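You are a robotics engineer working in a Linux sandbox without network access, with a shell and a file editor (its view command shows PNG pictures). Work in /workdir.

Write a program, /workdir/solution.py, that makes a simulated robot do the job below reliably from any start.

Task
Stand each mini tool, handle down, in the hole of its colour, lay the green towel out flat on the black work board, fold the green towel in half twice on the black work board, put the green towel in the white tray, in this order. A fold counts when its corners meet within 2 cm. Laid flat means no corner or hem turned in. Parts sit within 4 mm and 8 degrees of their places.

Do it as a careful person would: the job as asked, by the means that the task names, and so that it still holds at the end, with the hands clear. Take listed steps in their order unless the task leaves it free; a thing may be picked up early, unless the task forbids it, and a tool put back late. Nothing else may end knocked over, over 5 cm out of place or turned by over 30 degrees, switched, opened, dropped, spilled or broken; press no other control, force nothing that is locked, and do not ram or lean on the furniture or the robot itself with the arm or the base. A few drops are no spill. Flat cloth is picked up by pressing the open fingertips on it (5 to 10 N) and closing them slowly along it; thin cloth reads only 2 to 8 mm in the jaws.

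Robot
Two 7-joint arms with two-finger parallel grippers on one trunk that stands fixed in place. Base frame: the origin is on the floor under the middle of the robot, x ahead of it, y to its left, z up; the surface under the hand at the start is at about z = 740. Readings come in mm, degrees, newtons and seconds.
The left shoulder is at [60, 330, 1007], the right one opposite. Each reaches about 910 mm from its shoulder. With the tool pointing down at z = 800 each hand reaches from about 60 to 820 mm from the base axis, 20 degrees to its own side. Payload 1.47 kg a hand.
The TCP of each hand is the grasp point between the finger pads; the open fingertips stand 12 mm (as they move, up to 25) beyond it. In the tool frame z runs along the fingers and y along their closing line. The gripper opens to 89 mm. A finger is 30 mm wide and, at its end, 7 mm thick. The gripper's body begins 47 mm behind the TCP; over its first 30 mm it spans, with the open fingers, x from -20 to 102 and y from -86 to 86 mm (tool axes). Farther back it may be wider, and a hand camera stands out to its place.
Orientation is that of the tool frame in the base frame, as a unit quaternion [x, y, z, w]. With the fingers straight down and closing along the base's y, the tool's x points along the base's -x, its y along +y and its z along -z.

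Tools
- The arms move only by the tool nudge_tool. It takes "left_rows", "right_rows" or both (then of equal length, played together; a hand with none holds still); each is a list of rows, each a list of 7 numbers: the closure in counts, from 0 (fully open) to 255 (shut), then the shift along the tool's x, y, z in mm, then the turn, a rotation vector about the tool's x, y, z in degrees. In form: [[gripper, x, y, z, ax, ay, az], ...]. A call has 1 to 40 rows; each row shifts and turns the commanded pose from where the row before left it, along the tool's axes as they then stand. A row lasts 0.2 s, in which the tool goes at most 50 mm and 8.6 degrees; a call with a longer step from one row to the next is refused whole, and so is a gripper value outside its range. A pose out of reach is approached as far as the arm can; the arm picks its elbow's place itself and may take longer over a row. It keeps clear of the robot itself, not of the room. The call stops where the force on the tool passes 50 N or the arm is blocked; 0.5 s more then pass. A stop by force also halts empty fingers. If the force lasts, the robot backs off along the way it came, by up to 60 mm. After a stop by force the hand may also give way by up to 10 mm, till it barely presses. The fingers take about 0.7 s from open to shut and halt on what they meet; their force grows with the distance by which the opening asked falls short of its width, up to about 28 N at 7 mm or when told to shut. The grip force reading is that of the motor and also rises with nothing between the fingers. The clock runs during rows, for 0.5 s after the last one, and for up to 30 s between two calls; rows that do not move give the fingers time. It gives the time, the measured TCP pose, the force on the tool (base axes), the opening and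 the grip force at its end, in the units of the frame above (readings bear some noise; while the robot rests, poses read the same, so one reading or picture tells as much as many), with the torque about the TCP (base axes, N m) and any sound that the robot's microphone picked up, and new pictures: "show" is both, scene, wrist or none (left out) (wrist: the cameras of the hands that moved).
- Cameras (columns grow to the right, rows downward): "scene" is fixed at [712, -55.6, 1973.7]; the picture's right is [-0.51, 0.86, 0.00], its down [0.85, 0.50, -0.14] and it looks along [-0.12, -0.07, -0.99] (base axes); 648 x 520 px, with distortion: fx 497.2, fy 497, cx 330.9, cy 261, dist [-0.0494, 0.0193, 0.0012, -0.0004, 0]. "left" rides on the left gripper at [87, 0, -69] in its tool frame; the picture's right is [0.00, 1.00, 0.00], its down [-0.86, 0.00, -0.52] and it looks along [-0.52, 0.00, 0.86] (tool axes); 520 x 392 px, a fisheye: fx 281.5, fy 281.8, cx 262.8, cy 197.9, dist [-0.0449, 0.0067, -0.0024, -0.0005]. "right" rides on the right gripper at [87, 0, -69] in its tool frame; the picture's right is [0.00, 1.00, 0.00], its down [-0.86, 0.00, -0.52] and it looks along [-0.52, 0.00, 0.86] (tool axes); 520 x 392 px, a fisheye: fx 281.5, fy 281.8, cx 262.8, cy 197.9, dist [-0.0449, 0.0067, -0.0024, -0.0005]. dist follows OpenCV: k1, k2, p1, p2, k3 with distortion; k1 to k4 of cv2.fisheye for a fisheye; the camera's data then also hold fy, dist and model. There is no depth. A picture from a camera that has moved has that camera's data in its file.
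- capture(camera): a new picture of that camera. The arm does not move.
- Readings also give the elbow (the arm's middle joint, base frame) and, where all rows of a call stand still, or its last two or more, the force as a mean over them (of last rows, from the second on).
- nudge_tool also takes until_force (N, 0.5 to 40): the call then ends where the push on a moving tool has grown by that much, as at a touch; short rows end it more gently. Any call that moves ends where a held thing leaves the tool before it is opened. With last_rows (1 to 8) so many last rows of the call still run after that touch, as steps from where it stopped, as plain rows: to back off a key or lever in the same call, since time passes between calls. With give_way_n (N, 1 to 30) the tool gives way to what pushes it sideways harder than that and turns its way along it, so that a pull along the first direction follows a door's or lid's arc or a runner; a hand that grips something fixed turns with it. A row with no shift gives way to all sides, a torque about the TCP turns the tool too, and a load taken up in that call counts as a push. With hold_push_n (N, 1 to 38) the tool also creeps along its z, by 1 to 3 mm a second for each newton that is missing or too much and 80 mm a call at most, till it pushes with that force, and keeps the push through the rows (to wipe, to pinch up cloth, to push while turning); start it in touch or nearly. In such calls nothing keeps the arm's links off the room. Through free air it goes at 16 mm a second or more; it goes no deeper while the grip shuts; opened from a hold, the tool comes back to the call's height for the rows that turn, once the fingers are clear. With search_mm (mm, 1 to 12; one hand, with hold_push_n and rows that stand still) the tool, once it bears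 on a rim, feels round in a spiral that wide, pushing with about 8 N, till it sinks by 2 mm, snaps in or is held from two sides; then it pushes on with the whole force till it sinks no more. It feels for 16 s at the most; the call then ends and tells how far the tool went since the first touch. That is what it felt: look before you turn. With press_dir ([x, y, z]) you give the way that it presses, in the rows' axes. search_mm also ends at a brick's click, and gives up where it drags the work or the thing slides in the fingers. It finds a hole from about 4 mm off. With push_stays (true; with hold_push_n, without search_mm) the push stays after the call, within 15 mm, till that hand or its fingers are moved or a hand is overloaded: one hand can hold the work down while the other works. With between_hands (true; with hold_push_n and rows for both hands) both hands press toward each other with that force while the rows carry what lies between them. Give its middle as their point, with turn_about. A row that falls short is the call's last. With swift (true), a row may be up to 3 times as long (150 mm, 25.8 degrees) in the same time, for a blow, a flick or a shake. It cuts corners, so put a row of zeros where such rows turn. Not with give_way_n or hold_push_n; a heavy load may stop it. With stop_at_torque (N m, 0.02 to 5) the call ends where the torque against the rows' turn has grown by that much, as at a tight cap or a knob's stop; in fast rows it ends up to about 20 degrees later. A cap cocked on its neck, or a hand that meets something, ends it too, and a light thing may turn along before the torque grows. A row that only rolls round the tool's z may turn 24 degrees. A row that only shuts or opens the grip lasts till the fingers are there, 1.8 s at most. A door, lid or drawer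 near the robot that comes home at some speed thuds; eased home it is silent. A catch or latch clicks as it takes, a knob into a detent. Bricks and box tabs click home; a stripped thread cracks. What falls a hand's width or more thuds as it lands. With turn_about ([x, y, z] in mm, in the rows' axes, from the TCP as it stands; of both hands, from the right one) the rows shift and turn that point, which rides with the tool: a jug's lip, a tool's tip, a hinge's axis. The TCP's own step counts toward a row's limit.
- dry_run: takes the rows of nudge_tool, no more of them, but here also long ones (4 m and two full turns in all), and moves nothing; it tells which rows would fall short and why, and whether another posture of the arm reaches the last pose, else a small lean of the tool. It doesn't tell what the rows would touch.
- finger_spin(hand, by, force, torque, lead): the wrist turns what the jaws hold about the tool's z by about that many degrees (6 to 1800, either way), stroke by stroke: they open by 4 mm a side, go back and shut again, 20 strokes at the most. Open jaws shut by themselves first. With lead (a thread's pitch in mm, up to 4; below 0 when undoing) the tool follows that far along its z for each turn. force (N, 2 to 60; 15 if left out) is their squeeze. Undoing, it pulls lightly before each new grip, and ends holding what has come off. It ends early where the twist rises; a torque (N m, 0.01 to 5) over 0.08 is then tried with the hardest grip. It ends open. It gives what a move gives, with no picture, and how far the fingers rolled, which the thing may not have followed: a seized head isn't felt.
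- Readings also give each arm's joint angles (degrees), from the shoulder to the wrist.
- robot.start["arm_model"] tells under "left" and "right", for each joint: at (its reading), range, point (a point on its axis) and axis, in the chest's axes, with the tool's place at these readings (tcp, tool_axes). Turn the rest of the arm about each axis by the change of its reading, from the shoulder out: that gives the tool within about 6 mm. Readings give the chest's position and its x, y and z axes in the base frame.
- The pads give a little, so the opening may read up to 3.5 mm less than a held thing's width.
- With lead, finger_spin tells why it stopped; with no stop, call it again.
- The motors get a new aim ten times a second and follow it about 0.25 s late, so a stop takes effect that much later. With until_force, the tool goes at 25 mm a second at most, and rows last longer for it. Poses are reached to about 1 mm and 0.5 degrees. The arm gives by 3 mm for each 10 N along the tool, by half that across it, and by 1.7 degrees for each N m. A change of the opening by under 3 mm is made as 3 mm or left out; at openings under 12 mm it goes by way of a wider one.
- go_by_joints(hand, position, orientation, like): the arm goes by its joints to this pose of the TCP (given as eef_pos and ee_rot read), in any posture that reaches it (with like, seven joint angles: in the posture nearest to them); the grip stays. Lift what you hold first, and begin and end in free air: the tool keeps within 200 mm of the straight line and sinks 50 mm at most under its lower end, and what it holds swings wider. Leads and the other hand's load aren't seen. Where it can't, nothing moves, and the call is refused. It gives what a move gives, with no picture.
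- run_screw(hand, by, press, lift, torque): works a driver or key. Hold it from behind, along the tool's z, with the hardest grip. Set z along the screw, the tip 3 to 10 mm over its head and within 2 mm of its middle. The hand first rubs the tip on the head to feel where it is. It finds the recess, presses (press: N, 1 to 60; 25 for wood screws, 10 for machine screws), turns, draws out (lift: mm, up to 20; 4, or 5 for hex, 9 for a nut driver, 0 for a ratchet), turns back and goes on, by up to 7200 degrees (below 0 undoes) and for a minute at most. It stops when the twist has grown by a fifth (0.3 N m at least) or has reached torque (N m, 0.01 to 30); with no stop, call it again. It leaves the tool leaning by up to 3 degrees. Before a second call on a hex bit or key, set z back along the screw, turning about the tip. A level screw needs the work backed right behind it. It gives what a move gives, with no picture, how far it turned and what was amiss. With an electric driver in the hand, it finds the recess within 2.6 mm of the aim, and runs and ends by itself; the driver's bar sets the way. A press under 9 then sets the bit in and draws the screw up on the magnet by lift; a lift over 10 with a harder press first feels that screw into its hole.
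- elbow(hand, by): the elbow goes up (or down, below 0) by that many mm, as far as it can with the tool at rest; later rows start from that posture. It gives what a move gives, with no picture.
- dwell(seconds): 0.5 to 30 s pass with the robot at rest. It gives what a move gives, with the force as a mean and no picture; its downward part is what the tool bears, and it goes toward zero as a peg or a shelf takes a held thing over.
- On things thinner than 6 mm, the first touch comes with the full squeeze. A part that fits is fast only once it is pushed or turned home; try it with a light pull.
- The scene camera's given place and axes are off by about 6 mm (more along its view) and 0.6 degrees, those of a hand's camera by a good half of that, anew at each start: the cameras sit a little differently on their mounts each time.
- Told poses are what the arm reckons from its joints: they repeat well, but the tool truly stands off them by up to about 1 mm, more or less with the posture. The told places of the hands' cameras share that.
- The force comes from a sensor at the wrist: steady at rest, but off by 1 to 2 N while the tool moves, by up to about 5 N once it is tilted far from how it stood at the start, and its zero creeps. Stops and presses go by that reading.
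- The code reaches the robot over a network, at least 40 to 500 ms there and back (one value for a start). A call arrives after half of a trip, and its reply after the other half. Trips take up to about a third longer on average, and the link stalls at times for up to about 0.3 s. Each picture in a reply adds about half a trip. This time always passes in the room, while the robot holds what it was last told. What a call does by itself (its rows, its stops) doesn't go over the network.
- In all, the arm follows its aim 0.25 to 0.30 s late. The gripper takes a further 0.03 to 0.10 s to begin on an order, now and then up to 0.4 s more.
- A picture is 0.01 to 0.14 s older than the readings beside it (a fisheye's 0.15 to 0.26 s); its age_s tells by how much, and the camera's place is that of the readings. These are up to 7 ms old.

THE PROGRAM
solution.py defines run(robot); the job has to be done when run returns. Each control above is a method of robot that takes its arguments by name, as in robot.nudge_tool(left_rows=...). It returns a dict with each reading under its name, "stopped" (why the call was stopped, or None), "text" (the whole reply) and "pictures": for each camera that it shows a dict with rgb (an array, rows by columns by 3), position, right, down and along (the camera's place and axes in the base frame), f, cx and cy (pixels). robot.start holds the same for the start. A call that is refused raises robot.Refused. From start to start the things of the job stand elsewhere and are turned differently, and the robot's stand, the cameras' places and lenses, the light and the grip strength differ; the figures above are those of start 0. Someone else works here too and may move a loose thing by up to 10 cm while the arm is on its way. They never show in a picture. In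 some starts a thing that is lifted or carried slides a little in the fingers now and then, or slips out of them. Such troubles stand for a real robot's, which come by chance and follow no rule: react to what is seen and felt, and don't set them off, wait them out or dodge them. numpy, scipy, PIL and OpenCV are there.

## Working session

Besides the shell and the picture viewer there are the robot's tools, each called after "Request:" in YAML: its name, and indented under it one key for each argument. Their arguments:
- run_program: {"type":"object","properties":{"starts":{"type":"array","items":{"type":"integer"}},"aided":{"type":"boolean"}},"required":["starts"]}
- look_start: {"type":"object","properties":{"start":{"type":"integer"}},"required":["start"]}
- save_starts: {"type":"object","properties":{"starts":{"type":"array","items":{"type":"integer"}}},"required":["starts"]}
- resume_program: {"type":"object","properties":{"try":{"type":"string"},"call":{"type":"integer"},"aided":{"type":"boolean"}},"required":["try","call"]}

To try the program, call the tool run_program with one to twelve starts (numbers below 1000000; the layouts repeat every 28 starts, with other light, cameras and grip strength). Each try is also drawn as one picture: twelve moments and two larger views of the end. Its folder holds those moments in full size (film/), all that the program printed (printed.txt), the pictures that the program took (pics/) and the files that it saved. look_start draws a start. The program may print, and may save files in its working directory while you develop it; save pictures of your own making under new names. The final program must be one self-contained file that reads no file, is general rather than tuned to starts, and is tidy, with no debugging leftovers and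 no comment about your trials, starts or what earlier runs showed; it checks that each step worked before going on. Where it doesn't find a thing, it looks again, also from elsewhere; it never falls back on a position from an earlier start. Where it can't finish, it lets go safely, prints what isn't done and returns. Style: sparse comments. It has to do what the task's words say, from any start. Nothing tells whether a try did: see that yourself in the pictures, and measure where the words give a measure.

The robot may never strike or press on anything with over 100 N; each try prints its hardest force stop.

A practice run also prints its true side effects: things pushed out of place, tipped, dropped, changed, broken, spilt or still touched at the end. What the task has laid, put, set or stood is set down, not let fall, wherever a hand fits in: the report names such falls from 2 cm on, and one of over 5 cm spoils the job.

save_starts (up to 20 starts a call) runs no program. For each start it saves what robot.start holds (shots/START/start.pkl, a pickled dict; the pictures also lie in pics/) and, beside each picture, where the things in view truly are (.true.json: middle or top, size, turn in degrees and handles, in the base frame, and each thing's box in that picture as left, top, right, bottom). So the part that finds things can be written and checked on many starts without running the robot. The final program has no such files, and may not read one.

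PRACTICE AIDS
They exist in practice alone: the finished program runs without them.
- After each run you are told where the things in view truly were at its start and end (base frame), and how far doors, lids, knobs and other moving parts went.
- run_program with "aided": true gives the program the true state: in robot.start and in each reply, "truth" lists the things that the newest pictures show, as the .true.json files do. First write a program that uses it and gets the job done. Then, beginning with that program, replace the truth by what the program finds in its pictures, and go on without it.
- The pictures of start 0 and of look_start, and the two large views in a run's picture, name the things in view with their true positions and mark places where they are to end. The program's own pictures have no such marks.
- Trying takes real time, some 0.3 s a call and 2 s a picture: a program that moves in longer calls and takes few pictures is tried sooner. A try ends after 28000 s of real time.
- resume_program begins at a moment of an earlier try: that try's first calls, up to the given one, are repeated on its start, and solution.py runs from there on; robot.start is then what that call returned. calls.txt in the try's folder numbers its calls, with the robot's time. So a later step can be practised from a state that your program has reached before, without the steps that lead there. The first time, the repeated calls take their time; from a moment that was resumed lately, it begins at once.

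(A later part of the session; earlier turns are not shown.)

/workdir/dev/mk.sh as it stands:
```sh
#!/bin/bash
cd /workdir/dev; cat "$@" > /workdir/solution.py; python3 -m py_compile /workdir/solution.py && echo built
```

```bash
cd /workdir/src; wc -l *.py; cat mk.sh; cat core.py; cat main.py; cat x21.py
```

```text
     8 b2.py
   320 core.py
   314 core_v2.py
    47 dbg.py
    22 dbg_tools.py
    25 dbg_towel.py
    33 main.py
    14 mkx.py
   171 see_tools.py
   157 see_tools_v2.py
    94 see_towel.py
    82 see_towel_v2.py
   288 tools.py
   202 tools_v2.py
   507 towel.py
   244 towel_old.py
   306 towel_v2.py
   349 towel_v3.py
   369 towel_v4.py
   428 towel_v5.py
   116 x1.py
    25 x10.py
    31 x11.py
    28 x12.py
    13 x13.py
    14 x14.py
    14 x15.py
    13 x16.py
    16 x17.py
    11 x18.py
    17 x19.py
    15 x2.py
    57 x20.py
     7 x21.py
   127 x3.py
    59 x4.py
    20 x5.py
    13 x6.py
    26 x7.py
    19 x8.py
    24 x9.py
   105 xc.py
    38 xg.py
    11 xr.py
    13 xt.py
  4812 total
cd /workdir/src; python3 mkx.py v.json core.py dbg.py see_tools.py tools.py dbg_tools.py see_towel.py towel.py dbg_towel.py main.py x21.py
import copy
import itertools
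import math

import cv2
import numpy as np
from scipy.optimize import least_squares
from scipy.spatial.transform import Rotation

X, Y, Z = np.eye(3)
HANDS = ("left", "right")
FULL_OPEN = 88.7
CAMERA, CAMERA_TILT = np.array([87.0, 0, -69]), 31
UPRIGHT = (0, 10, 0, 90, 0, 80)
CRUISE = 990
ELBOW_BEND = 44  # a straighter elbow can tip over to its other side


class Trouble(Exception):
    pass


def unit(v):
    v = np.asarray(v, float)
    return v / (np.linalg.norm(v) + 1e-12)


def norm(v):
    return float(np.linalg.norm(v))


def flat(v):
    return np.array([v[0], v[1], 0.0])


def at_height(p, z):
    return np.array([p[0], p[1], float(z)])


def heading(v):
    return math.degrees(math.atan2(v[1], v[0]))


def turn(axis, degrees):
    x, y, z = unit(axis)
    k = np.array([[0, -z, y], [z, 0, -x], [-y, x, 0]])
    t = math.radians(degrees)
    return np.eye(3) + math.sin(t) * k + (1 - math.cos(t)) * k @ k


def rotvec(R):
    return Rotation.from_matrix(R).as_rotvec()


def frame(camera_side, fingers=-Z):
    """Tool orientation with the fingers along `fingers` and the camera toward `camera_side`."""
    z = unit(fingers)
    x = unit(camera_side - z * (camera_side @ z))
    return np.column_stack([x, np.cross(z, x), z])


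def finger_reach(width):
    return float(np.interp(width, [0, 12, 26, 37, 54, 72.5, 88.8], [24.8, 25.3, 25.2, 24.3, 22.3, 18.6, 12.3]))


def between(a, b, step, degrees):
    return max(1, math.ceil(norm(b[0] - a[0]) / step), math.ceil(math.degrees(norm(rotvec(a[1].T @ b[1]))) / degrees))


def blend(a, b, n):
    w = rotvec(a[1].T @ b[1])
    return [(a[0] + (b[0] - a[0]) * k / n, a[1] @ Rotation.from_rotvec(w * k / n).as_matrix()) for k in range(1, n + 1)]


class Camera:
    def __init__(self, picture, opening=None):
        self.opening = opening
        self.rgb = np.ascontiguousarray(picture["rgb"], dtype=np.uint8)
        self.pos = np.array(picture["position"], float)
        axes = np.array([picture["right"], picture["down"], picture["along"]], float).T
        self.R = Rotation.from_matrix(axes).as_matrix()
        self.f = np.array([picture["f"], picture.get("fy", picture["f"])], float)
        self.c = np.array([picture["cx"], picture["cy"]], float)
        self.k = np.array(picture.get("dist", np.zeros(5)), float)
        self.fisheye = picture.get("model") == "fisheye"

    def corrected(self, error):
        """This camera shifted (mm) and turned (degrees) along its own axes."""
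        other = copy.copy(self)
        other.pos = self.pos + self.R @ error[:3]
        other.R = self.R @ Rotation.from_rotvec(error[3:], degrees=True).as_matrix()
        return other

    def project(self, points):
        points = np.asarray(points, float)
        q = (points.reshape(-1, 3) - self.pos) @ self.R
        k = self.k
        if self.fisheye:
            r = np.hypot(q[:, 0], q[:, 1]) + 1e-9
            t = np.minimum(np.arctan2(r, q[:, 2]), 1.5)
            t2 = t * t
            uv = q[:, :2] * (t * (1 + t2 * (k[0] + t2 * (k[1] + t2 * (k[2] + t2 * k[3])))) / r)[:, None]
        else:
            x, y = np.clip(q[:, :2] / np.maximum(q[:, 2:], 1), -2, 2).T
            r = x * x + y * y
            g = 1 + r * (k[0] + r * (k[1] + r * k[4]))
            uv = np.column_stack([x * g + 2 * k[2] * x * y + k[3] * (r + 2 * x * x),
                                  y * g + k[2] * (r + 2 * y * y) + 2 * k[3] * x * y])
        return (uv * self.f + self.c).reshape(points.shape[:-1] + (2,))

    def rays(self, pixels):
        K = np.array([[self.f[0], 0, self.c[0]], [0, self.f[1], self.c[1]], [0, 0, 1]])
        undo = cv2.fisheye.undistortPoints if self.fisheye else cv2.undistortPoints
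        xy = undo(np.asarray(pixels, float).reshape(-1, 1, 2), K, self.k).reshape(-1, 2)
        d = np.column_stack([xy, np.ones(len(xy))]) @ self.R.T
        return d / np.linalg.norm(d, axis=1, keepdims=True)

    def on_level(self, pixels, z):
        d = self.rays(pixels)
        return self.pos + d * ((z - self.pos[2]) / np.minimum(d[:, 2], -1e-3))[:, None]

    def sees(self, points):
        """Whether the points fall in the picture and clear of the camera's own gripper."""
        uv = self.project(points)
        inside = ((uv > 2) & (uv < np.array(self.rgb.shape[1::-1]) - 3)).all(-1)
        if self.opening is None:
            return inside
        across, down = np.moveaxis((uv - self.c) / self.f, -1, 0)
        gap = (abs(across) < self.opening / 290 - 0.03) & (down < 0.5)
        tips = 0.14 + np.clip(1.3 * abs(abs(across) - 0.45) - 0.05, 0, 0.25) if self.opening > 80 else 0.08
        return inside & (np.hypot(across, down) < 0.97) & (gap | (down < tips))

    def sample(self, points, image=None):
        uv = self.project(points).astype(np.float32)
        return cv2.remap(self.rgb if image is None else image, uv[..., 0], uv[..., 1], cv2.INTER_LINEAR)


class Grid:
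    """Points of a level patch: rows run along `u`, columns to its left."""

    def __init__(self, centre, half_u, half_v, step, u=X):
        self.u, self.v, self.step = unit(flat(u)), unit(np.cross(Z, u)), step
        self.origin = np.asarray(centre, float) - self.u * half_u - self.v * half_v
        rows, cols = np.mgrid[:int(2 * half_u / step) + 1, :int(2 * half_v / step) + 1]
        self.points = self.point(np.stack([cols, rows], -1))

    def point(self, cell):
        cell = np.asarray(cell, float) * self.step
        return self.origin + cell[..., 1:] * self.u + cell[..., :1] * self.v


class Arm:
    def __init__(self, start, hand):
        m = start["arm_model"][hand]
        chest, axes = np.array(start["chest position"], float), np.array(start["chest axes"], float)
        self.home, self.limits = np.array(m["at"], float), np.array(m["range"], float) + [5, -5]
        self.limits[3, 0] = ELBOW_BEND
        self.points = np.array(m["point"]) @ axes + chest
        self.axes = np.array([unit(a) for a in np.array(m["axis"]) @ axes])
        self.tcp = np.array(m["tcp"]) @ axes + chest
        self.R = Rotation.from_matrix((np.array(m["tool_axes"]) @ axes).T).as_matrix()
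        self.shoulder = self.points[0]

    def forward(self, q):
        R, t = np.eye(3), np.zeros(3)
        points, axes = np.zeros((7, 3)), np.zeros((7, 3))
        for i in range(7):
            points[i], axes[i] = R @ self.points[i] + t, R @ self.axes[i]
            S = turn(axes[i], q[i] - self.home[i])
            R, t = S @ R, S @ (t - points[i]) + points[i]
        return R @ self.tcp + t, R @ self.R, points, axes

    def solve(self, q, p, R, rounds=12):
        q = np.array(q, float)
        for _ in range(rounds):
            p0, R0, points, axes = self.forward(q)
            error = np.r_[p - p0, 200 * rotvec(R @ R0.T)]
            if norm(error) < 0.5:
                break
            J = np.r_[np.cross(axes, p0 - points).T, 200 * axes.T]
            for _ in range(3):
                d = np.degrees(J.T @ np.linalg.solve(J @ J.T + 100 * np.eye(6), error))
                stuck = ((q + d < self.limits[:, 0]) & (d < 0)) | ((q + d > self.limits[:, 1]) & (d > 0))
                if not stuck.any():
                    break
                J[:, stuck] = 0
            q = np.clip(q + d * min(1, 15 / (abs(d).max() + 1e-9)), self.limits[:, 0], self.limits[:, 1])
        return q, norm(error)

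    def follow(self, q, poses):
        """Joint angles along straight moves through `poses`, and the largest miss."""
        trace, miss, last = [np.array(q, float)], 0.0, self.forward(q)[:2]
        for pose in poses:
            for p, R in blend(last, pose, between(last, pose, 40, 10)):
                q, error = self.solve(trace[-1], p, R)
                trace.append(q)
                miss = max(miss, error)
            last = pose
        return np.array(trace), miss


class Robot:
    def __init__(self, robot):
        self.api, self.state, self.pictures = robot, robot.start, {}
        self.arms = {h: Arm(robot.start, h) for h in HANDS}
        self.asked = {h: self.width(h) for h in HANDS}
        self.mount_error = {name: np.zeros(6) for name in (*HANDS, "scene")}
        self.note(robot.start)

    def note(self, reply):
        if "left_eef_pos" in reply:
            self.state = reply
        for name, picture in (reply.get("pictures") or {}).items():
            cam = Camera(picture, self.width(name) if name in HANDS else None)
            self.pictures[name] = cam.corrected(self.mount_error[name])
        return reply

    def pose(self, h):
        return np.array(self.state[h + "_eef_pos"], float), Rotation.from_quat(self.state[h + "_ee_rot"]).as_matrix()

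    def joints(self, h):
        return np.array(self.state[h + "_joint angles"], float)

    def width(self, h):
        return float(self.state[h + "_gripper_width"])

    def force(self, h):
        return np.array(self.state[h + "_contact_force"], float)

    def look(self, camera):
        self.note(self.api.capture(camera=camera))
        return self.pictures[camera]

    @staticmethod
    def row(width, shift=(0, 0, 0), spin=(0, 0, 0)):
        return [float(np.clip(255 * (1 - width / FULL_OPEN), 0, 255)), *map(float, shift), *map(float, spin)]

    def play(self, rows, show="none", **options):
        try:
            return self.note(self.api.nudge_tool(**{h + "_rows": r for h, r in rows.items()}, show=show, **options))
        except self.api.Refused as refusal:
            raise Trouble(f"a move was refused: {refusal}")

    def go(self, goals, step=45, degrees=8, width=None, look=False, **options):
        """Straight moves through each hand's poses; returns why it stopped early, or None."""
        self.asked.update(width or {})
        last = {h: self.pose(h) for h in goals}
        path = {h: [] for h in goals}
        for poses in zip(*goals.values()):
            n = max(between(last[h], pose, step, degrees) for h, pose in zip(goals, poses))
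            for h, pose in zip(goals, poses):
                path[h] += blend(last[h], pose, n)
                last[h] = pose
        if look:
            path = {h: poses + poses[-1:] * 3 for h, poses in path.items()}
        total = len(next(iter(path.values())))
        for first in range(0, total, 40):
            rows = {}
            for h in goals:
                poses = [self.pose(h)] + path[h][first:first + 40]
                rows[h] = [self.row(self.asked[h], R.T @ (q - p), np.degrees(rotvec(R.T @ S)))
                           for (p, R), (q, S) in zip(poses, poses[1:])]
            reply = self.play(rows, "wrist" if look and first + 40 >= total else "none", **options)
            if reply["stopped"]:
                return reply["stopped"]
            if any(norm(self.pose(h)[0] - path[h][:first + 40][-1][0]) > 12 for h in goals):
                return "fell short"
        return None

    def move(self, goals, **options):
        why = self.go(goals, **options)
        if why:
            raise Trouble("a move ended early: " + why)

    def shift(self, shifts, n=1, width=None, rest=0, show="none", **options):
        """Shifts from the commanded pose in `n` rows, easing the grip to `width` on the way."""
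        rows = {}
        for h, shift in shifts.items():
            begin, end = self.asked[h], self.asked[h] if width is None else width
            step = self.pose(h)[1].T @ shift / n
            rows[h] = [self.row(begin + (end - begin) * (k + 1) / n, step) for k in range(n)] + [self.row(end)] * rest
            self.asked[h] = end
        return self.play(rows, show, **options)

    def posture(self, h, pose, seed=UPRIGHT):
        """Joint angles near `seed` that reach the pose, or None."""
        arm, found = self.arms[h], []
        for roll in (-120, 0, 120):
            trace, miss = arm.follow([*seed, roll], [pose])
            if miss < 1:
                found.append(trace[-1])
        return min(found, key=lambda q: abs(q[2] - seed[2]) + abs(q[4] - seed[4]) + abs(q[6]), default=None)

    def fly(self, h, pose, seed=UPRIGHT, width=None, look=True):
        """Goes to a pose high above the work, by the joints if a straight move would end in a poor posture."""
        q = self.posture(h, pose, seed)
        if q is None:
            raise Trouble("a pose is out of reach")
        trace, miss = self.arms[h].follow(self.joints(h), [pose])
        if miss > 1 or abs(trace[-1] - q).max() > 35:
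            p, R = self.pose(h)
            if p[2] < CRUISE:
                self.go({h: [(at_height(p, CRUISE), R)]})
            try:
                self.note(self.api.go_by_joints(hand=h, position=[float(c) for c in pose[0]], like=[float(a) for a in q],
                                                orientation=Rotation.from_matrix(pose[1]).as_quat().tolist()))
            except self.api.Refused:
                print("No way by the joints; going straight.")
        self.move({h: [pose]}, width=width and {h: width}, look=look)
        return self.pictures.get(h)

    def viewpoint(self, h, target, height, side, above_centre=15):
        """A pose that shows `target` from as nearly overhead as the arm allows, the camera toward `side`."""
        back = unit(flat(self.arms[h].shoulder - target))
        for distance in range(0, 500, 30):
            eye = target + Z * height + back * distance
            R = frame(side, target - eye) @ turn(Y, CAMERA_TILT - above_centre)
            if self.posture(h, (eye - R @ CAMERA - back * 15, R)) is not None:
                return eye - R @ CAMERA, R
        raise Trouble("a place is out of sight")


def prepare(tools, towel):
    """Surveys the block, and frees the towel first if the block stands on it."""
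    for _ in range(3):
        tools.survey()
        if not towel.free():
            break
    else:
        tools.survey()
    park(tools.bot, "right")


def run(robot):
    bot = Robot(robot)
    tools = Tools(bot)
    towel = Towel(bot, tools)
    steps = [("find the tool block", lambda: attempt(lambda: prepare(tools, towel), 4, towel.let_go)),
             ("stand the tools in their holes", tools.run),
             ("lay the towel out on the board", lambda: attempt(towel.lay_out, 3, towel.let_go)),
             ("fold the towel twice", towel.fold),
             ("put the towel in the tray", towel.put_away)]
    try:
        while steps:
            steps[0][1]()
            print("Done:", steps.pop(0)[0])
    except Trouble as trouble:
        print(f"Stopped because {trouble}. Not done: " + "; ".join(name for name, _ in steps))
    for finish in (towel.let_go, lambda: park(bot, "right"), lambda: park(bot, "left")):
        try:
            finish()
        except Trouble as trouble:
            print("Could not clear the hands:", trouble)

V = dict(spr=1, in3=50, dy=-2, tools=1)
_run0, _trun = run, Tools.run
def run(robot):
    V.update(VARIANTS[START]); log(VARIANTS[START])
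    if not V['tools']: Tools.run = lambda s: None
    _run0(robot)
```

```bash
cd /workdir/src; cat towel.py
```

```text
PINCH_OPENING = 50
HEM_INSETS = {"left": 18, "right": 30}
# Fingertip paths, as (distance back from the goal, height).
SWEEP = ((290, 198), (160, 156), (77, 84), (12, 22), (0, 7))
ARC_UP = ((225, 85), (185, 112), (150, 118), (110, 108))
ARC_DOWN = ((90, 95), (76, 50), (47, 22), (20, 9), (15, 9))
SIDES = {"left": 1, "right": -1}


def tip_pose(tip, R, opening=10):
    """The pose that puts the fingers' lowest edge at `tip`."""
    lower = R[:, 0] * 15 * np.sign(R[2, 0]) * (abs(R[2, 0]) > 0.05)
    lower = lower + R[:, 1] * (opening / 2 + 3) * np.sign(R[2, 1]) * (abs(R[2, 1]) > 0.05) * Z
    return tip - R[:, 2] * finger_reach(opening) + lower, R


def pin_pose(pin, tilt, opening):
    """The pose that puts the far finger's inner edge on `pin`, the near finger lower by `tilt`."""
    R = frame(-Y, turn(-Y, tilt) @ -Z)
    return pin - R[:, 2] * finger_reach(opening) - R[:, 1] * np.sign(R[0, 1]) * opening / 2, R


def scoop_pose(lip, tilt, opening, u=X):
    """The pose that puts the lower pad's end on `lip`, the fingers tipped by `tilt` toward `u`."""
    R = frame(np.cross(Z, u), turn(np.cross(u, Z), tilt) @ -Z)
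    return lip - R[:, 2] * finger_reach(opening) + R[:, 1] * opening / 2, R


class Towel:
    """Lays the towel out, folds it twice and puts it in the tray."""

    def __init__(self, bot, tools):
        self.bot, self.tools = bot, tools
        self.seen = self.board_edge = self.tray = self.lane = None
        self.doubted = np.zeros(3)
        self.pinch_bias = {"left": -1.0, "right": 0.0}

    @property
    def block(self):
        return self.tools.block

    def mark(self, tag):
        pass

    def look(self, around=None, height=430, z=BOARD + 2):
        if around is None:
            around = self.block.centre - Y * 235 if self.seen is None else self.seen.centre
        for offset in (0 * X, 0 * X, -Y * 150, Y * 120, -X * 150, X * 120):
            target = at_height(around + offset, BOARD)
            cam = self.bot.fly("right", self.bot.viewpoint("right", target, height, Y, 13), width=FULL_OPEN)
            seen = find_towel(cam, target, z=z, board_edge=self.board_edge)
            if seen and seen.whole:
                self.seen = seen
                return seen
            around, height = seen.centre - offset if seen else around, min(height + 50, 470)
        raise Trouble("the towel is not in sight")

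    def find_tray(self):
        around = self.seen.centre - Y * 300 if self.tray is None else self.tray[0]
        for offset in (0 * X, 0 * X, -Y * 120, Y * 120, -X * 120):
            target = at_height(around + offset, TRAY_RIM)
            cam = self.bot.fly("right", self.bot.viewpoint("right", target, 380, Y), width=FULL_OPEN)
            tray = find_tray(cam, target)
            if tray and norm(tray[0] - target) < 70:
                self.tray = tray
                return
            around = tray[0] - offset if tray else around
        raise Trouble("the tray is not in sight")

    def leaning(self, h, tips, R, toward, most=45):
        """`R` with the fingers tipped `toward` just enough to reach all `tips`, or None."""
        for lean in range(0, most + 1, 3):
            S = turn(np.cross(-Z, toward), lean) @ R
            if all(self.bot.posture(h, tip_pose(tip, S)) is not None for tip in tips):
                return S
        return None

    def bring(self, poses, opening):
        """Brings the hands, one after the other, over the given poses, and checks that the towel is still there."""
        bot = self.bot
        for h in sorted(poses, reverse=True):
            p, R = poses[h]
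            high = at_height(p, CRUISE) - Y * 90 * (h == "right" and len(poses) > 1)
            while bot.posture(h, (high, R)) is None:
                high = high + unit(flat(bot.arms[h].shoulder - high)) * 20
            bot.fly(h, (high, R), look=False)
        bot.move({h: [(p + Z * 120, R)] for h, (p, R) in poses.items()}, width=dict.fromkeys(poses, opening), look=True)
        self.mark('shown %s' % [self.seen.mismatch(bot.pictures[h]) for h in poses])
        if norm(self.seen.centre - self.doubted) > 5 and min(self.seen.mismatch(bot.pictures[h]) for h in poses) > 0.2:
            self.doubted = self.seen.centre
            raise Trouble("the towel may have been moved")

    def touch(self, poses, opening, push):
        bot = self.bot
        bot.move({h: [(p + Z * 35, R), (p + Z * 2, R)] for h, (p, R) in poses.items()}, width=dict.fromkeys(poses, opening))
        bot.shift(dict.fromkeys(poses, 0 * Z), 5, hold_push_n=push)

    def drag(self, poses, shifts):
        """Presses on the towel and draws it along."""
        self.touch(poses, 8, 4)
        n = math.ceil(max(norm(shift) for shift in shifts.values()) / 10)
        self.bot.shift({h: flat(shift) for h, shift in shifts.items()}, n, rest=1, hold_push_n=4)
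        self.bot.shift(dict.fromkeys(poses, Z * 90), 3)

    def free(self):
        """Draws the towel out from under the block while the left hand lifts that a little. False if it lay free."""
        near, far = self.look().corners[1:3]
        u = unit(far - near)
        v = np.cross(Z, u)
        hem = min(np.linspace(near, far, 80) + v * TOWEL[1], key=self.block.clearance)
        depth = -self.block.clearance(hem)
        self.mark('depth %.1f' % depth)
        if depth < -1:
            return False
        tip = (near + far) / 2 + v * 35
        tip = tip + u * np.clip((hem - tip) @ u, -120, 120)
        R = self.leaning("right", [tip + Z * 120], frame(Y), X)
        if R is None:
            raise Trouble("the towel is out of reach")
        poses = {"right": tip_pose(tip, R)}
        self.bring(poses, 8)
        self.tools.lift_block()
        try:
            self.drag(poses, {"right": -v * (depth + 18)})
        finally:
            self.tools.lower_block()
        return True

    def slide(self, centre, u):
        """Presses on the leading part of the flat towel and slides it to a new place."""
        now = self.seen
        Rz = turn(Z, heading(u) - heading(now.u))
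        poses, shifts = {}, {}
        for h in HANDS:
            side = now.v * SIDES[h] * 125
            ahead = (centre + Rz @ side - now.centre - side) @ now.u > 0
            for x in range({"left": 90, "right": 120}[h] if ahead else -110, -170, -15):
                tip = now.centre + now.u * x + side
                while self.block.clearance(tip) < 62:
                    tip = tip - now.v * 4
                goal = centre + Rz @ (tip - now.centre)
                R = self.leaning(h, [tip + Z * 120, goal + Z * 80], frame(-SIDES[h] * Y), X, most=33)
                if R is not None:
                    poses[h], shifts[h] = tip_pose(tip, R), goal - tip
                    break
        if not poses:
            raise Trouble("the towel is out of reach")
        self.bring(poses, 8)
        self.drag(poses, shifts)
        self.clear_left()
        self.look(centre)

    def clear_left(self):
        p, R = self.bot.pose("left")
        if self.block and p[1] < self.block.centre[1]:
            away = (np.array([400, self.block.centre[1] + 40, CRUISE]), frame(-Y))
            self.bot.go({"left": [(at_height(p + unit(flat(away[0] - p)) * 20, max(p[2], 935)), R), away]})
            if norm(self.bot.pose("left")[0] - away[0]) > 40:
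                park(self.bot, "left")

    def pinch_spots(self):
        seen = self.seen
        middles = {"left": seen.corners[[0, 3]].mean(0) - seen.v * 20, "right": seen.corners[[1, 2]].mean(0) + seen.v * 15}
        return {h: middle + seen.u * self.pinch_bias[h] for h, middle in middles.items()}

    def is_flat(self):
        seen = self.seen
        return (abs(seen.lengths - TOWEL[0]).max() < 19 and abs(seen.widths - TOWEL[1]).max() < 18
                and seen.area > 0.94 * TOWEL.prod())

    def lay_out(self):
        self.look()
        self.board_edge = find_board_edge(self.bot.pictures["right"], self.seen.centre[1])
        if self.board_edge is None:
            raise Trouble("the work board is not in sight")
        self.find_tray()
        self.lane = min(self.block.holes[:, 1].min() - 217, self.tray[0][1] + 330)
        self.spread()

    def spread(self, wholly_on_board=True):
        """Draws the towel along until it has no ridge and lies clear of the block."""
        home = np.array([self.board_edge + TOWEL[0] / 2 + 16, self.lane, BOARD + 2])
        for _ in range(8):
            points = self.seen.points[::5]
            overhang = self.board_edge - points[:, 0].min()
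            pull = TOWEL[0] - self.seen.lengths.min() + 30
            if not self.is_flat():
                self.slide(home + X * (self.seen.centre[0] - pull - home[0]) * (overhang + pull < 130), X)
            elif (wholly_on_board and overhang > -3) or min(map(self.block.clearance, points)) < 14:
                self.slide(home, X)
            else:
                return
        raise Trouble("the towel doesn't lie flat on the board")

    def within_reach(self):
        def reached(spot, v):
            return self.block.clearance(spot) > 60 and self.bot.posture("left", tip_pose(spot + Z * 60, frame(-v))) is not None

        for _ in range(3):
            if reached(self.pinch_spots()["left"], self.seen.v):
                return
            x = self.seen.centre[0]
            while not reached(np.array([x + 12, self.lane + 124, BOARD]), Y) and x > 480:
                x -= 8
            self.slide(np.array([x, self.lane, BOARD + 2]), X)
        raise Trouble("the towel is out of reach")

    def pinch(self, spots):
        """Pinches up the top layer and lifts it a little."""
        bot = self.bot
        poses = {h: tip_pose(tip, R, PINCH_OPENING) for h, (tip, R) in spots.items()}
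        self.bring(poses, PINCH_OPENING)
        self.touch(poses, PINCH_OPENING, 7)
        self.mark('touch')
        bot.shift(dict.fromkeys(spots, X * 0.1), 8, width=0, rest=3, hold_push_n=7)
        bot.shift(dict.fromkeys(spots, Z * 22), 2, rest=1)
        self.mark('up')
        if not all(1 < bot.width(h) < 3.25 for h in spots):
            raise Trouble("the pinch is empty or bunched")

    def hangs_even(self):
        """Whether the corners of the half-lifted towel lie alike on both sides of the hands."""
        tips = {h: self.bot.pose(h)[0] for h in HANDS}
        v = unit(flat(tips["left"] - tips["right"]))
        u = np.cross(v, Z)
        for h, tip in tips.items():
            ends = {end: find_towel(self.bot.pictures[h], tip + u * end * 125 - v * SIDES[h] * 20, 75) for end in (-1, 1)}
            if all(ends.values()):
                near, far = (seen.points[np.argmax(seen.points @ (u * end + v * SIDES[h]))] - tip for end, seen in ends.items())
                self.mark('CHK %.0f %.0f' % ((near + far) @ u, (far - near) @ v))
                if abs((near + far) @ u) > 16 or abs((far - near) @ v + 3) > 11:
                    self.pinch_bias[h] += np.clip((near + far) @ u / 8, -4, 4)
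                    return False
        return True

    def first_fold(self):
        """Lifts the towel by its middle line, sweeps the hanging halves until they trail, and lays them down."""
        bot = self.bot
        self.within_reach()
        spots = {h: (tip, frame(-SIDES[h] * self.seen.v)) for h, tip in self.pinch_spots().items()}
        self.pinch(spots)
        bot.move({h: [tip_pose(tip + Z * 100, R)] for h, (tip, R) in spots.items()}, step=20, look=True)
        self.mark('half')
        if min(bot.width(h) for h in HANDS) < 1 or not self.hangs_even():
            raise Trouble("the pinch isn't on the towel's middle line")
        bot.move({h: [tip_pose(tip + Z * 205 - X * 70, R)] for h, (tip, R) in spots.items()}, step=20)
        span, paths = norm(spots["left"][0] - spots["right"][0]), {}
        for h in HANDS:
            end, R = np.array([self.board_edge + 210, self.lane - 5 + SIDES[h] * span / 2, BOARD + 1]), frame(-SIDES[h] * Y)
            S = self.leaning(h, [end + X * 22 + Z * 90], R, X)
            paths[h] = [tip_pose(end - X * back + Z * up, S if back < 200 else R) for back, up in SWEEP]
        bot.move({h: path[:1] + path[:1] * 3 for h, path in paths.items()}, step=22)
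        bot.move({h: path[1:] + path[-1:] * 3 for h, path in paths.items()}, step=18)
        self.mark('laid')
        bot.shift(dict.fromkeys(HANDS, X * 8), 2, width=32)
        bot.move({h: [(bot.pose(h)[0] + shift, bot.pose(h)[1]) for shift in ([22, 0, 10], [14, 0, 60])] for h in HANDS}, step=18)
        self.clear_left()
        self.look(np.array([self.board_edge + 125, self.lane, BOARD]), 330)

    def is_folded(self, size):
        """Whether the outline is that of the towel folded to `size`, with no layer standing out."""
        seen = self.seen
        sides = sorted((seen.lengths, seen.widths), key=np.mean)
        return (all(-30 < side.min() - wanted and side.max() - wanted < 24 for side, wanted in zip(sides, sorted(size)))
                and 0.85 < seen.area / size.prod() < 1.17)

    def twist(self, spot, moves, z=BOARD + 3):
        """Presses the right hand's open fingers on the folded towel, then shifts and turns it."""
        bot, rows = self.bot, []
        R = frame(X if sum(spin for _, spin in moves) > 30 else Y)
        pose = tip_pose(at_height(spot, z), R, FULL_OPEN)
        bot.move({"right": [(pose[0] + Z * 90, R)]}, width={"right": FULL_OPEN})
        self.touch({"right": pose}, FULL_OPEN, 5)
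        for shift, spin in moves:
            n = max(2, math.ceil(norm(flat(shift)) / 10), math.ceil(abs(spin) / 6))
            for _ in range(n):
                rows.append(bot.row(FULL_OPEN, R.T @ flat(shift) / n, (0, 0, -spin / n)))
                R = turn(Z, spin / n) @ R
        for first in range(0, len(rows), 39):
            bot.play({"right": rows[first:first + 39] + [bot.row(FULL_OPEN)]}, hold_push_n=5)
        bot.shift({"right": Z * 90}, 3)

    def to_edge(self, spin, insets, y, over, tolerance):
        """Turns the towel lengthwise, by `spin`, and slides its near side `over` the board's edge, its left side to `y`.
        Returns the points of that side which lie `insets` from its left end."""
        seen = self.seen
        width, depth = sorted((seen.widths.mean(), seen.lengths.mean()))
        goal = np.array([self.board_edge + depth / 2 - over, y - width / 2, BOARD])
        if seen.lengths.mean() < seen.widths.mean():
            pivot = np.array([self.board_edge + math.hypot(depth, width) / 2, self.lane, BOARD])
            self.twist(seen.centre, [(pivot - seen.centre, 0), (0 * Z, spin - heading(seen.u)), (goal - pivot, 0)])
        elif norm(flat(goal - seen.centre)) > 15:
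            self.twist(seen.centre, [(goal - seen.centre, -heading(seen.u))])
        for _ in range(5):
            seen = self.look(goal, 300)
            if norm(flat(seen.centre - goal)) > 35 or seen.lengths.mean() < seen.widths.mean():
                raise Trouble("the towel didn't slide along")
            edge = find_board_edge(self.bot.pictures["right"], seen.centre[1]) or self.board_edge
            spots = [seen.edge(seen.corners[0] - seen.v * inset + seen.u * 50, -seen.u) for inset in insets]
            excess = np.array([edge - over - spot[0] for spot in spots])
            self.mark('overhang %s edge %.1f' % (over - excess, edge))
            if abs(excess).max() < tolerance and abs(heading(seen.u)) < 6:
                self.board_edge = edge
                return spots
            spin = -heading(np.cross(spots[0] - spots[-1], Z) if len(spots) > 1 else seen.u)
            shift = X * (excess.mean() + np.clip(excess.mean(), -2, 2))
            self.twist(np.mean(spots, axis=0) + X * 80, [(shift, spin)])
        raise Trouble("the towel doesn't stay at the board's edge")

    def edge_pinch(self, spots):
        """Grips both layers at the overhang: one finger pins them, the other takes their edges from below the board's top."""
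        bot, height, wide = self.bot, BOARD + 2.4, 45
        pins = {h: at_height(spot + X * 34, height) for h, spot in spots.items()}
        narrow = max(pin[0] for pin in pins.values()) - self.board_edge + 3.5

        def tilt(opening):
            return math.degrees(math.asin((height - BOARD + 7.2) / (opening + 7)))

        poses = {h: pin_pose(pin, tilt(wide), wide) for h, pin in pins.items()}
        self.bring(poses, wide)
        self.touch(poses, wide, 7)
        stages = ([(tilt(w), w) for w in np.linspace(wide, narrow, 8)], [(t, narrow) for t in np.linspace(tilt(narrow), 2, 7)],
                  [(2, w) for w in (*np.linspace(narrow, 10, 4), 0)])
        for stage in stages:
            rows = {}
            for h, pin in pins.items():
                poses = [pin_pose(pin, *step) for step in stage]
                rows[h] = [bot.row(w, R.T @ (q - p), np.degrees(rotvec(R.T @ S)))
                           for (p, R), (q, S), (_, w) in zip(poses, poses[1:], stage[1:])] + [bot.row(stage[-1][1])] * 3
                bot.asked[h] = stage[-1][1]
            bot.play(rows, hold_push_n=7)
        self.mark('shut')
        bot.shift(dict.fromkeys(pins, Z * 30), 3, rest=3)
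        self.mark('up')
        if not all(2 < bot.width(h) < 4.5 for h in pins) or np.ptp([bot.pose(h)[0][2] for h in pins]) > 4.5:
            raise Trouble("the pinch doesn't hold both layers of the hem")

    def far_hem(self, expected):
        """The points of the lying far hem that the hands belong on, from their pictures."""
        far = {}
        for h, point in expected.items():
            seen = find_towel(self.bot.pictures[h], point - X * 15, 60)
            if not seen:
                return expected
            corner = seen.points[np.argmax(seen.points @ (X + Y * SIDES[h]))]
            far[h] = at_height(seen.edge(corner - Y * SIDES[h] * HEM_INSETS[h] - X * 30, X), BOARD)
        self.mark('far %s' % list(far.values()))
        return far if max(norm(far[h] - expected[h]) for h in HANDS) < 40 else expected

    def carry_hem(self, far, span, path):
        """Carries the held hem along `path` toward the far hem; returns the direction."""
        v = unit(far["left"] - far["right"])
        u, R, goals = np.cross(v, Z), frame(-v), {}
        for h, across in zip(HANDS, (0, span)):
            end = far["left"] - v * (across - V['dy'])
            S = self.leaning(h, [end + u * 11 + Z * 50], R, X)
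            goals[h] = [tip_pose(end - u * back + Z * up, R if up > 60 else S) for back, up in path]
        self.bot.move(goals, step=7, look=True)
        return u

    def lying_length(self, u):
        """From the fold to the far hem, between the hands."""
        cam = self.bot.pictures["left"]
        line = at_height(self.bot.pose("left")[0], BOARD + 3) + u * np.arange(-170, 70)[:, None, None]
        cloth = cam.sample(line + np.cross(u, Z) * np.arange(72, 79)[:, None], green(cam.rgb))
        return int((np.median(cloth, axis=1) > 1).sum())

    def second_fold(self):
        """Takes the near hem's two layers in both hands and lays them on the far hem."""
        bot, R = self.bot, frame(-Y)
        insets = (HEM_INSETS["left"], TOWEL[0] / 2 - HEM_INSETS["right"])
        self.edge_pinch(dict(zip(HANDS, self.to_edge(-90, insets, self.block.holes[:, 1].min() - 62, 13, 2.5))))
        tips = {h: np.array([self.board_edge - 110, bot.pose(h)[0][1] + SIDES[h] * V['spr'], BOARD]) for h in HANDS}
        span, way_back = norm(tips["left"] - tips["right"]), [(105, 35), (0, 25)]
        for _ in range(3):
            bot.move({h: [tip_pose(tip + [x, 0, z], R) for x, z in way_back] for h, tip in tips.items()}, step=16)
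            far = {h: tip + X * 272 for h, tip in tips.items()}
            self.carry_hem(far, span, ARC_UP)
            far = self.far_hem(far)
            u = self.carry_hem(far, span, ARC_DOWN)
            self.mark('laid B%d' % self.lying_length(u))
            if self.lying_length(u) > TOWEL[1] / 2 + 3:
                break
            way_back = [(205, 75), (105, 90), (0, 25)]
        bot.shift(dict.fromkeys(HANDS, u * 22), 4, width=40, rest=2)
        bot.shift(dict.fromkeys(HANDS, Z * 70 - u * 8), 6)
        bot.shift({"right": Z * 30 - Y * 90}, 2)
        self.clear_left()
        self.look((far["left"] + far["right"]) / 2 - u * 75, 300, BOARD + 4)

    def scoop(self, spot):
        """Sets the right hand's lower finger as a ramp at the board's edge, slides the towel onto it and grips all layers."""
        bot, tilt, opening = self.bot, 52, 34
        lip = np.array([self.board_edge - 12, spot[1], BOARD + 6])
        bot.fly("right", scoop_pose(at_height(lip + X * 40, CRUISE - 25), 15, opening), width=opening, look=False)
        bot.move({"right": [scoop_pose(lip + Z * up, tilt, opening) for up in (50, 0)]}, step=30)
        for way in (-Z, X):
            bot.shift({"right": way * 18}, 14, until_force=2.5)
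            lip += way * (way @ (bot.pose("right")[0] - scoop_pose(lip, tilt, opening)[0]) - 0.7)
            bot.move({"right": [scoop_pose(lip, tilt, opening)]})
        self.mark('lip %.1f %.1f' % (lip[0] - self.board_edge, lip[2] - BOARD))
        if not -7 < lip[2] - BOARD < 1 or abs(lip[0] - self.board_edge) > 5:
            raise Trouble("the finger didn't find the board's edge")
        tip = spot + X * 125 + Y * 15
        R = self.leaning("left", [tip + Z * 120], frame(-Y), -Y, most=30)
        if R is None:
            raise Trouble("the towel is out of reach")
        poses = {"left": tip_pose(at_height(tip, BOARD + 4), R)}
        self.bring(poses, 8)
        self.drag(poses, {"left": X * (lip[0] - spot[0] - 24)})
        self.mark('pushed')
        self.clear_left()
        bot.move({"right": [scoop_pose(lip + X * ahead + Z * 10, tilt, opening) for ahead in (0, 12)]}, step=4)
        bot.shift({"right": 0 * Z}, 4, width=0, rest=3)
        self.mark('shut')
        if not 3.8 < bot.width("right") < 6.5:
            self.slip_out(X)
            raise Trouble("the grip doesn't hold all four layers")

    def slip_out(self, u):
        """Lifts the upper finger and draws the lower one out from under the towel."""
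        bot, R = self.bot, self.bot.pose("right")[1]
        bot.shift({"right": R[:, 1] * 11}, 4, width=26, rest=1)
        bot.shift({"right": -u * 22}, 5)
        bot.shift({"right": -R[:, 2] * 90}, 8)

    def into_tray(self):
        """Lifts the folded towel by its open side and trails it into the tray, far end first."""
        bot, inset = self.bot, V['in3']
        spot = self.to_edge(90, [inset], np.clip(-90, self.lane + 40, self.lane + 110), -9, 7)[0]
        self.mark('ready')
        hang = self.seen.lengths.mean() - 14
        self.find_tray()
        self.scoop(spot)
        start = np.array([self.board_edge, spot[1], BOARD])
        way = [scoop_pose(start + X * 45 + Z * 100, 25, 5), scoop_pose(start + X * hang + Z * (hang + 45), 10, 5)]
        for _ in range(3):
            centre, u = self.tray
            end = at_height(centre, TRAY_FLOOR + 8) - u * (hang / 2 - 33) + np.cross(Z, u) * (TOWEL[1] / 4 - inset)
            top = end + u * hang + Z * (hang + 35)
            lean = next((t for t in range(6, 40, 3) if bot.posture("right", scoop_pose(top, t, 5, u)) is not None), 40)
            bot.move({"right": way + [scoop_pose(top, lean, 5, u)]}, step=20, look=True)
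            tray, way = find_tray(bot.pictures["right"], centre, 260), []
            self.mark('up %s' % (tray and (tray[0] - centre)[:2],))
            if not tray or norm(tray[0] - centre) < 15:
                break
            self.tray = tray
        bot.move({"right": [scoop_pose(end + u * a * hang + Z * b * hang, lean if b > 0.6 else 25, 5, u)
                            for a, b in ((0.92, 0.98), (0.68, 0.82), (0.33, 0.44), (0.1, 0.1), (0, 0))]}, step=14)
        self.slip_out(u)
        self.look(centre, 330, TRAY_FLOOR + 5)
        self.settle()

    def settle(self):
        """Draws the towel off the tray's wall if it leans there."""
        for _ in range(3):
            self.tray = find_tray(self.bot.pictures["right"], self.tray[0], 260) or self.tray
            centre, u = self.tray
            offsets = (self.seen.points - centre) @ np.column_stack([u, np.cross(Z, u)])
            self.mark('room %s' % (TRAY_HALF - abs(offsets).max(0)))
            if (abs(offsets) < TRAY_HALF - 4).all():
                return
            if (abs(offsets.mean(0)) > TRAY_HALF - 60).any():
                break
            self.twist(self.seen.centre, [(centre - self.seen.centre, heading(u) - heading(self.seen.u))], TRAY_FLOOR + 6)
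            self.look(centre, 330, TRAY_FLOOR + 5)
        raise Trouble("the towel doesn't lie inside the tray")

    def let_go(self):
        """Lowers what the hands hold, opens them and takes them up."""
        bot = self.bot
        shut = [h for h in HANDS if bot.asked[h] == 0]
        if shut:
            drop = min(bot.pose(h)[0][2] for h in shut) - BOARD - 32
            bot.shift(dict.fromkeys(shut, -Z * drop), int(np.clip(drop / 5, 1, 40)), until_force=5)
            bot.shift(dict.fromkeys(shut, Z), 3, width=45, rest=2)
        low = [h for h in HANDS if bot.pose(h)[0][2] < BOARD + 110]
        if low:
            bot.shift(dict.fromkeys(low, Z * 90), 4)
        self.clear_left()

    def fold(self):
        def flatten():
            self.let_go()
            self.look()
            self.spread(wholly_on_board=False)

        attempt(self.first_fold, 4, flatten)
        if not self.is_folded(TOWEL / [2, 1]):
            raise Trouble("the first fold is uneven")
        attempt(self.second_fold, 4, lambda: self.back_off(TOWEL / [2, 1]))
        if not self.is_folded(TOWEL / 2):
            raise Trouble("the second fold is uneven")

    def put_away(self):
        attempt(self.into_tray, 4, lambda: self.back_off(TOWEL / 2))
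        if not self.is_folded(TOWEL / 2):
            raise Trouble("the towel has come unfolded in the tray")

    def back_off(self, size):
        """Lets go after a failed try and checks that the towel is fit for another."""
        self.let_go()
        self.look()
        if not self.is_folded(size) or self.seen.centre[1] < self.tray[0][1] + TRAY_HALF[1]:
            raise Trouble("the towel no longer lies folded on the board")
```

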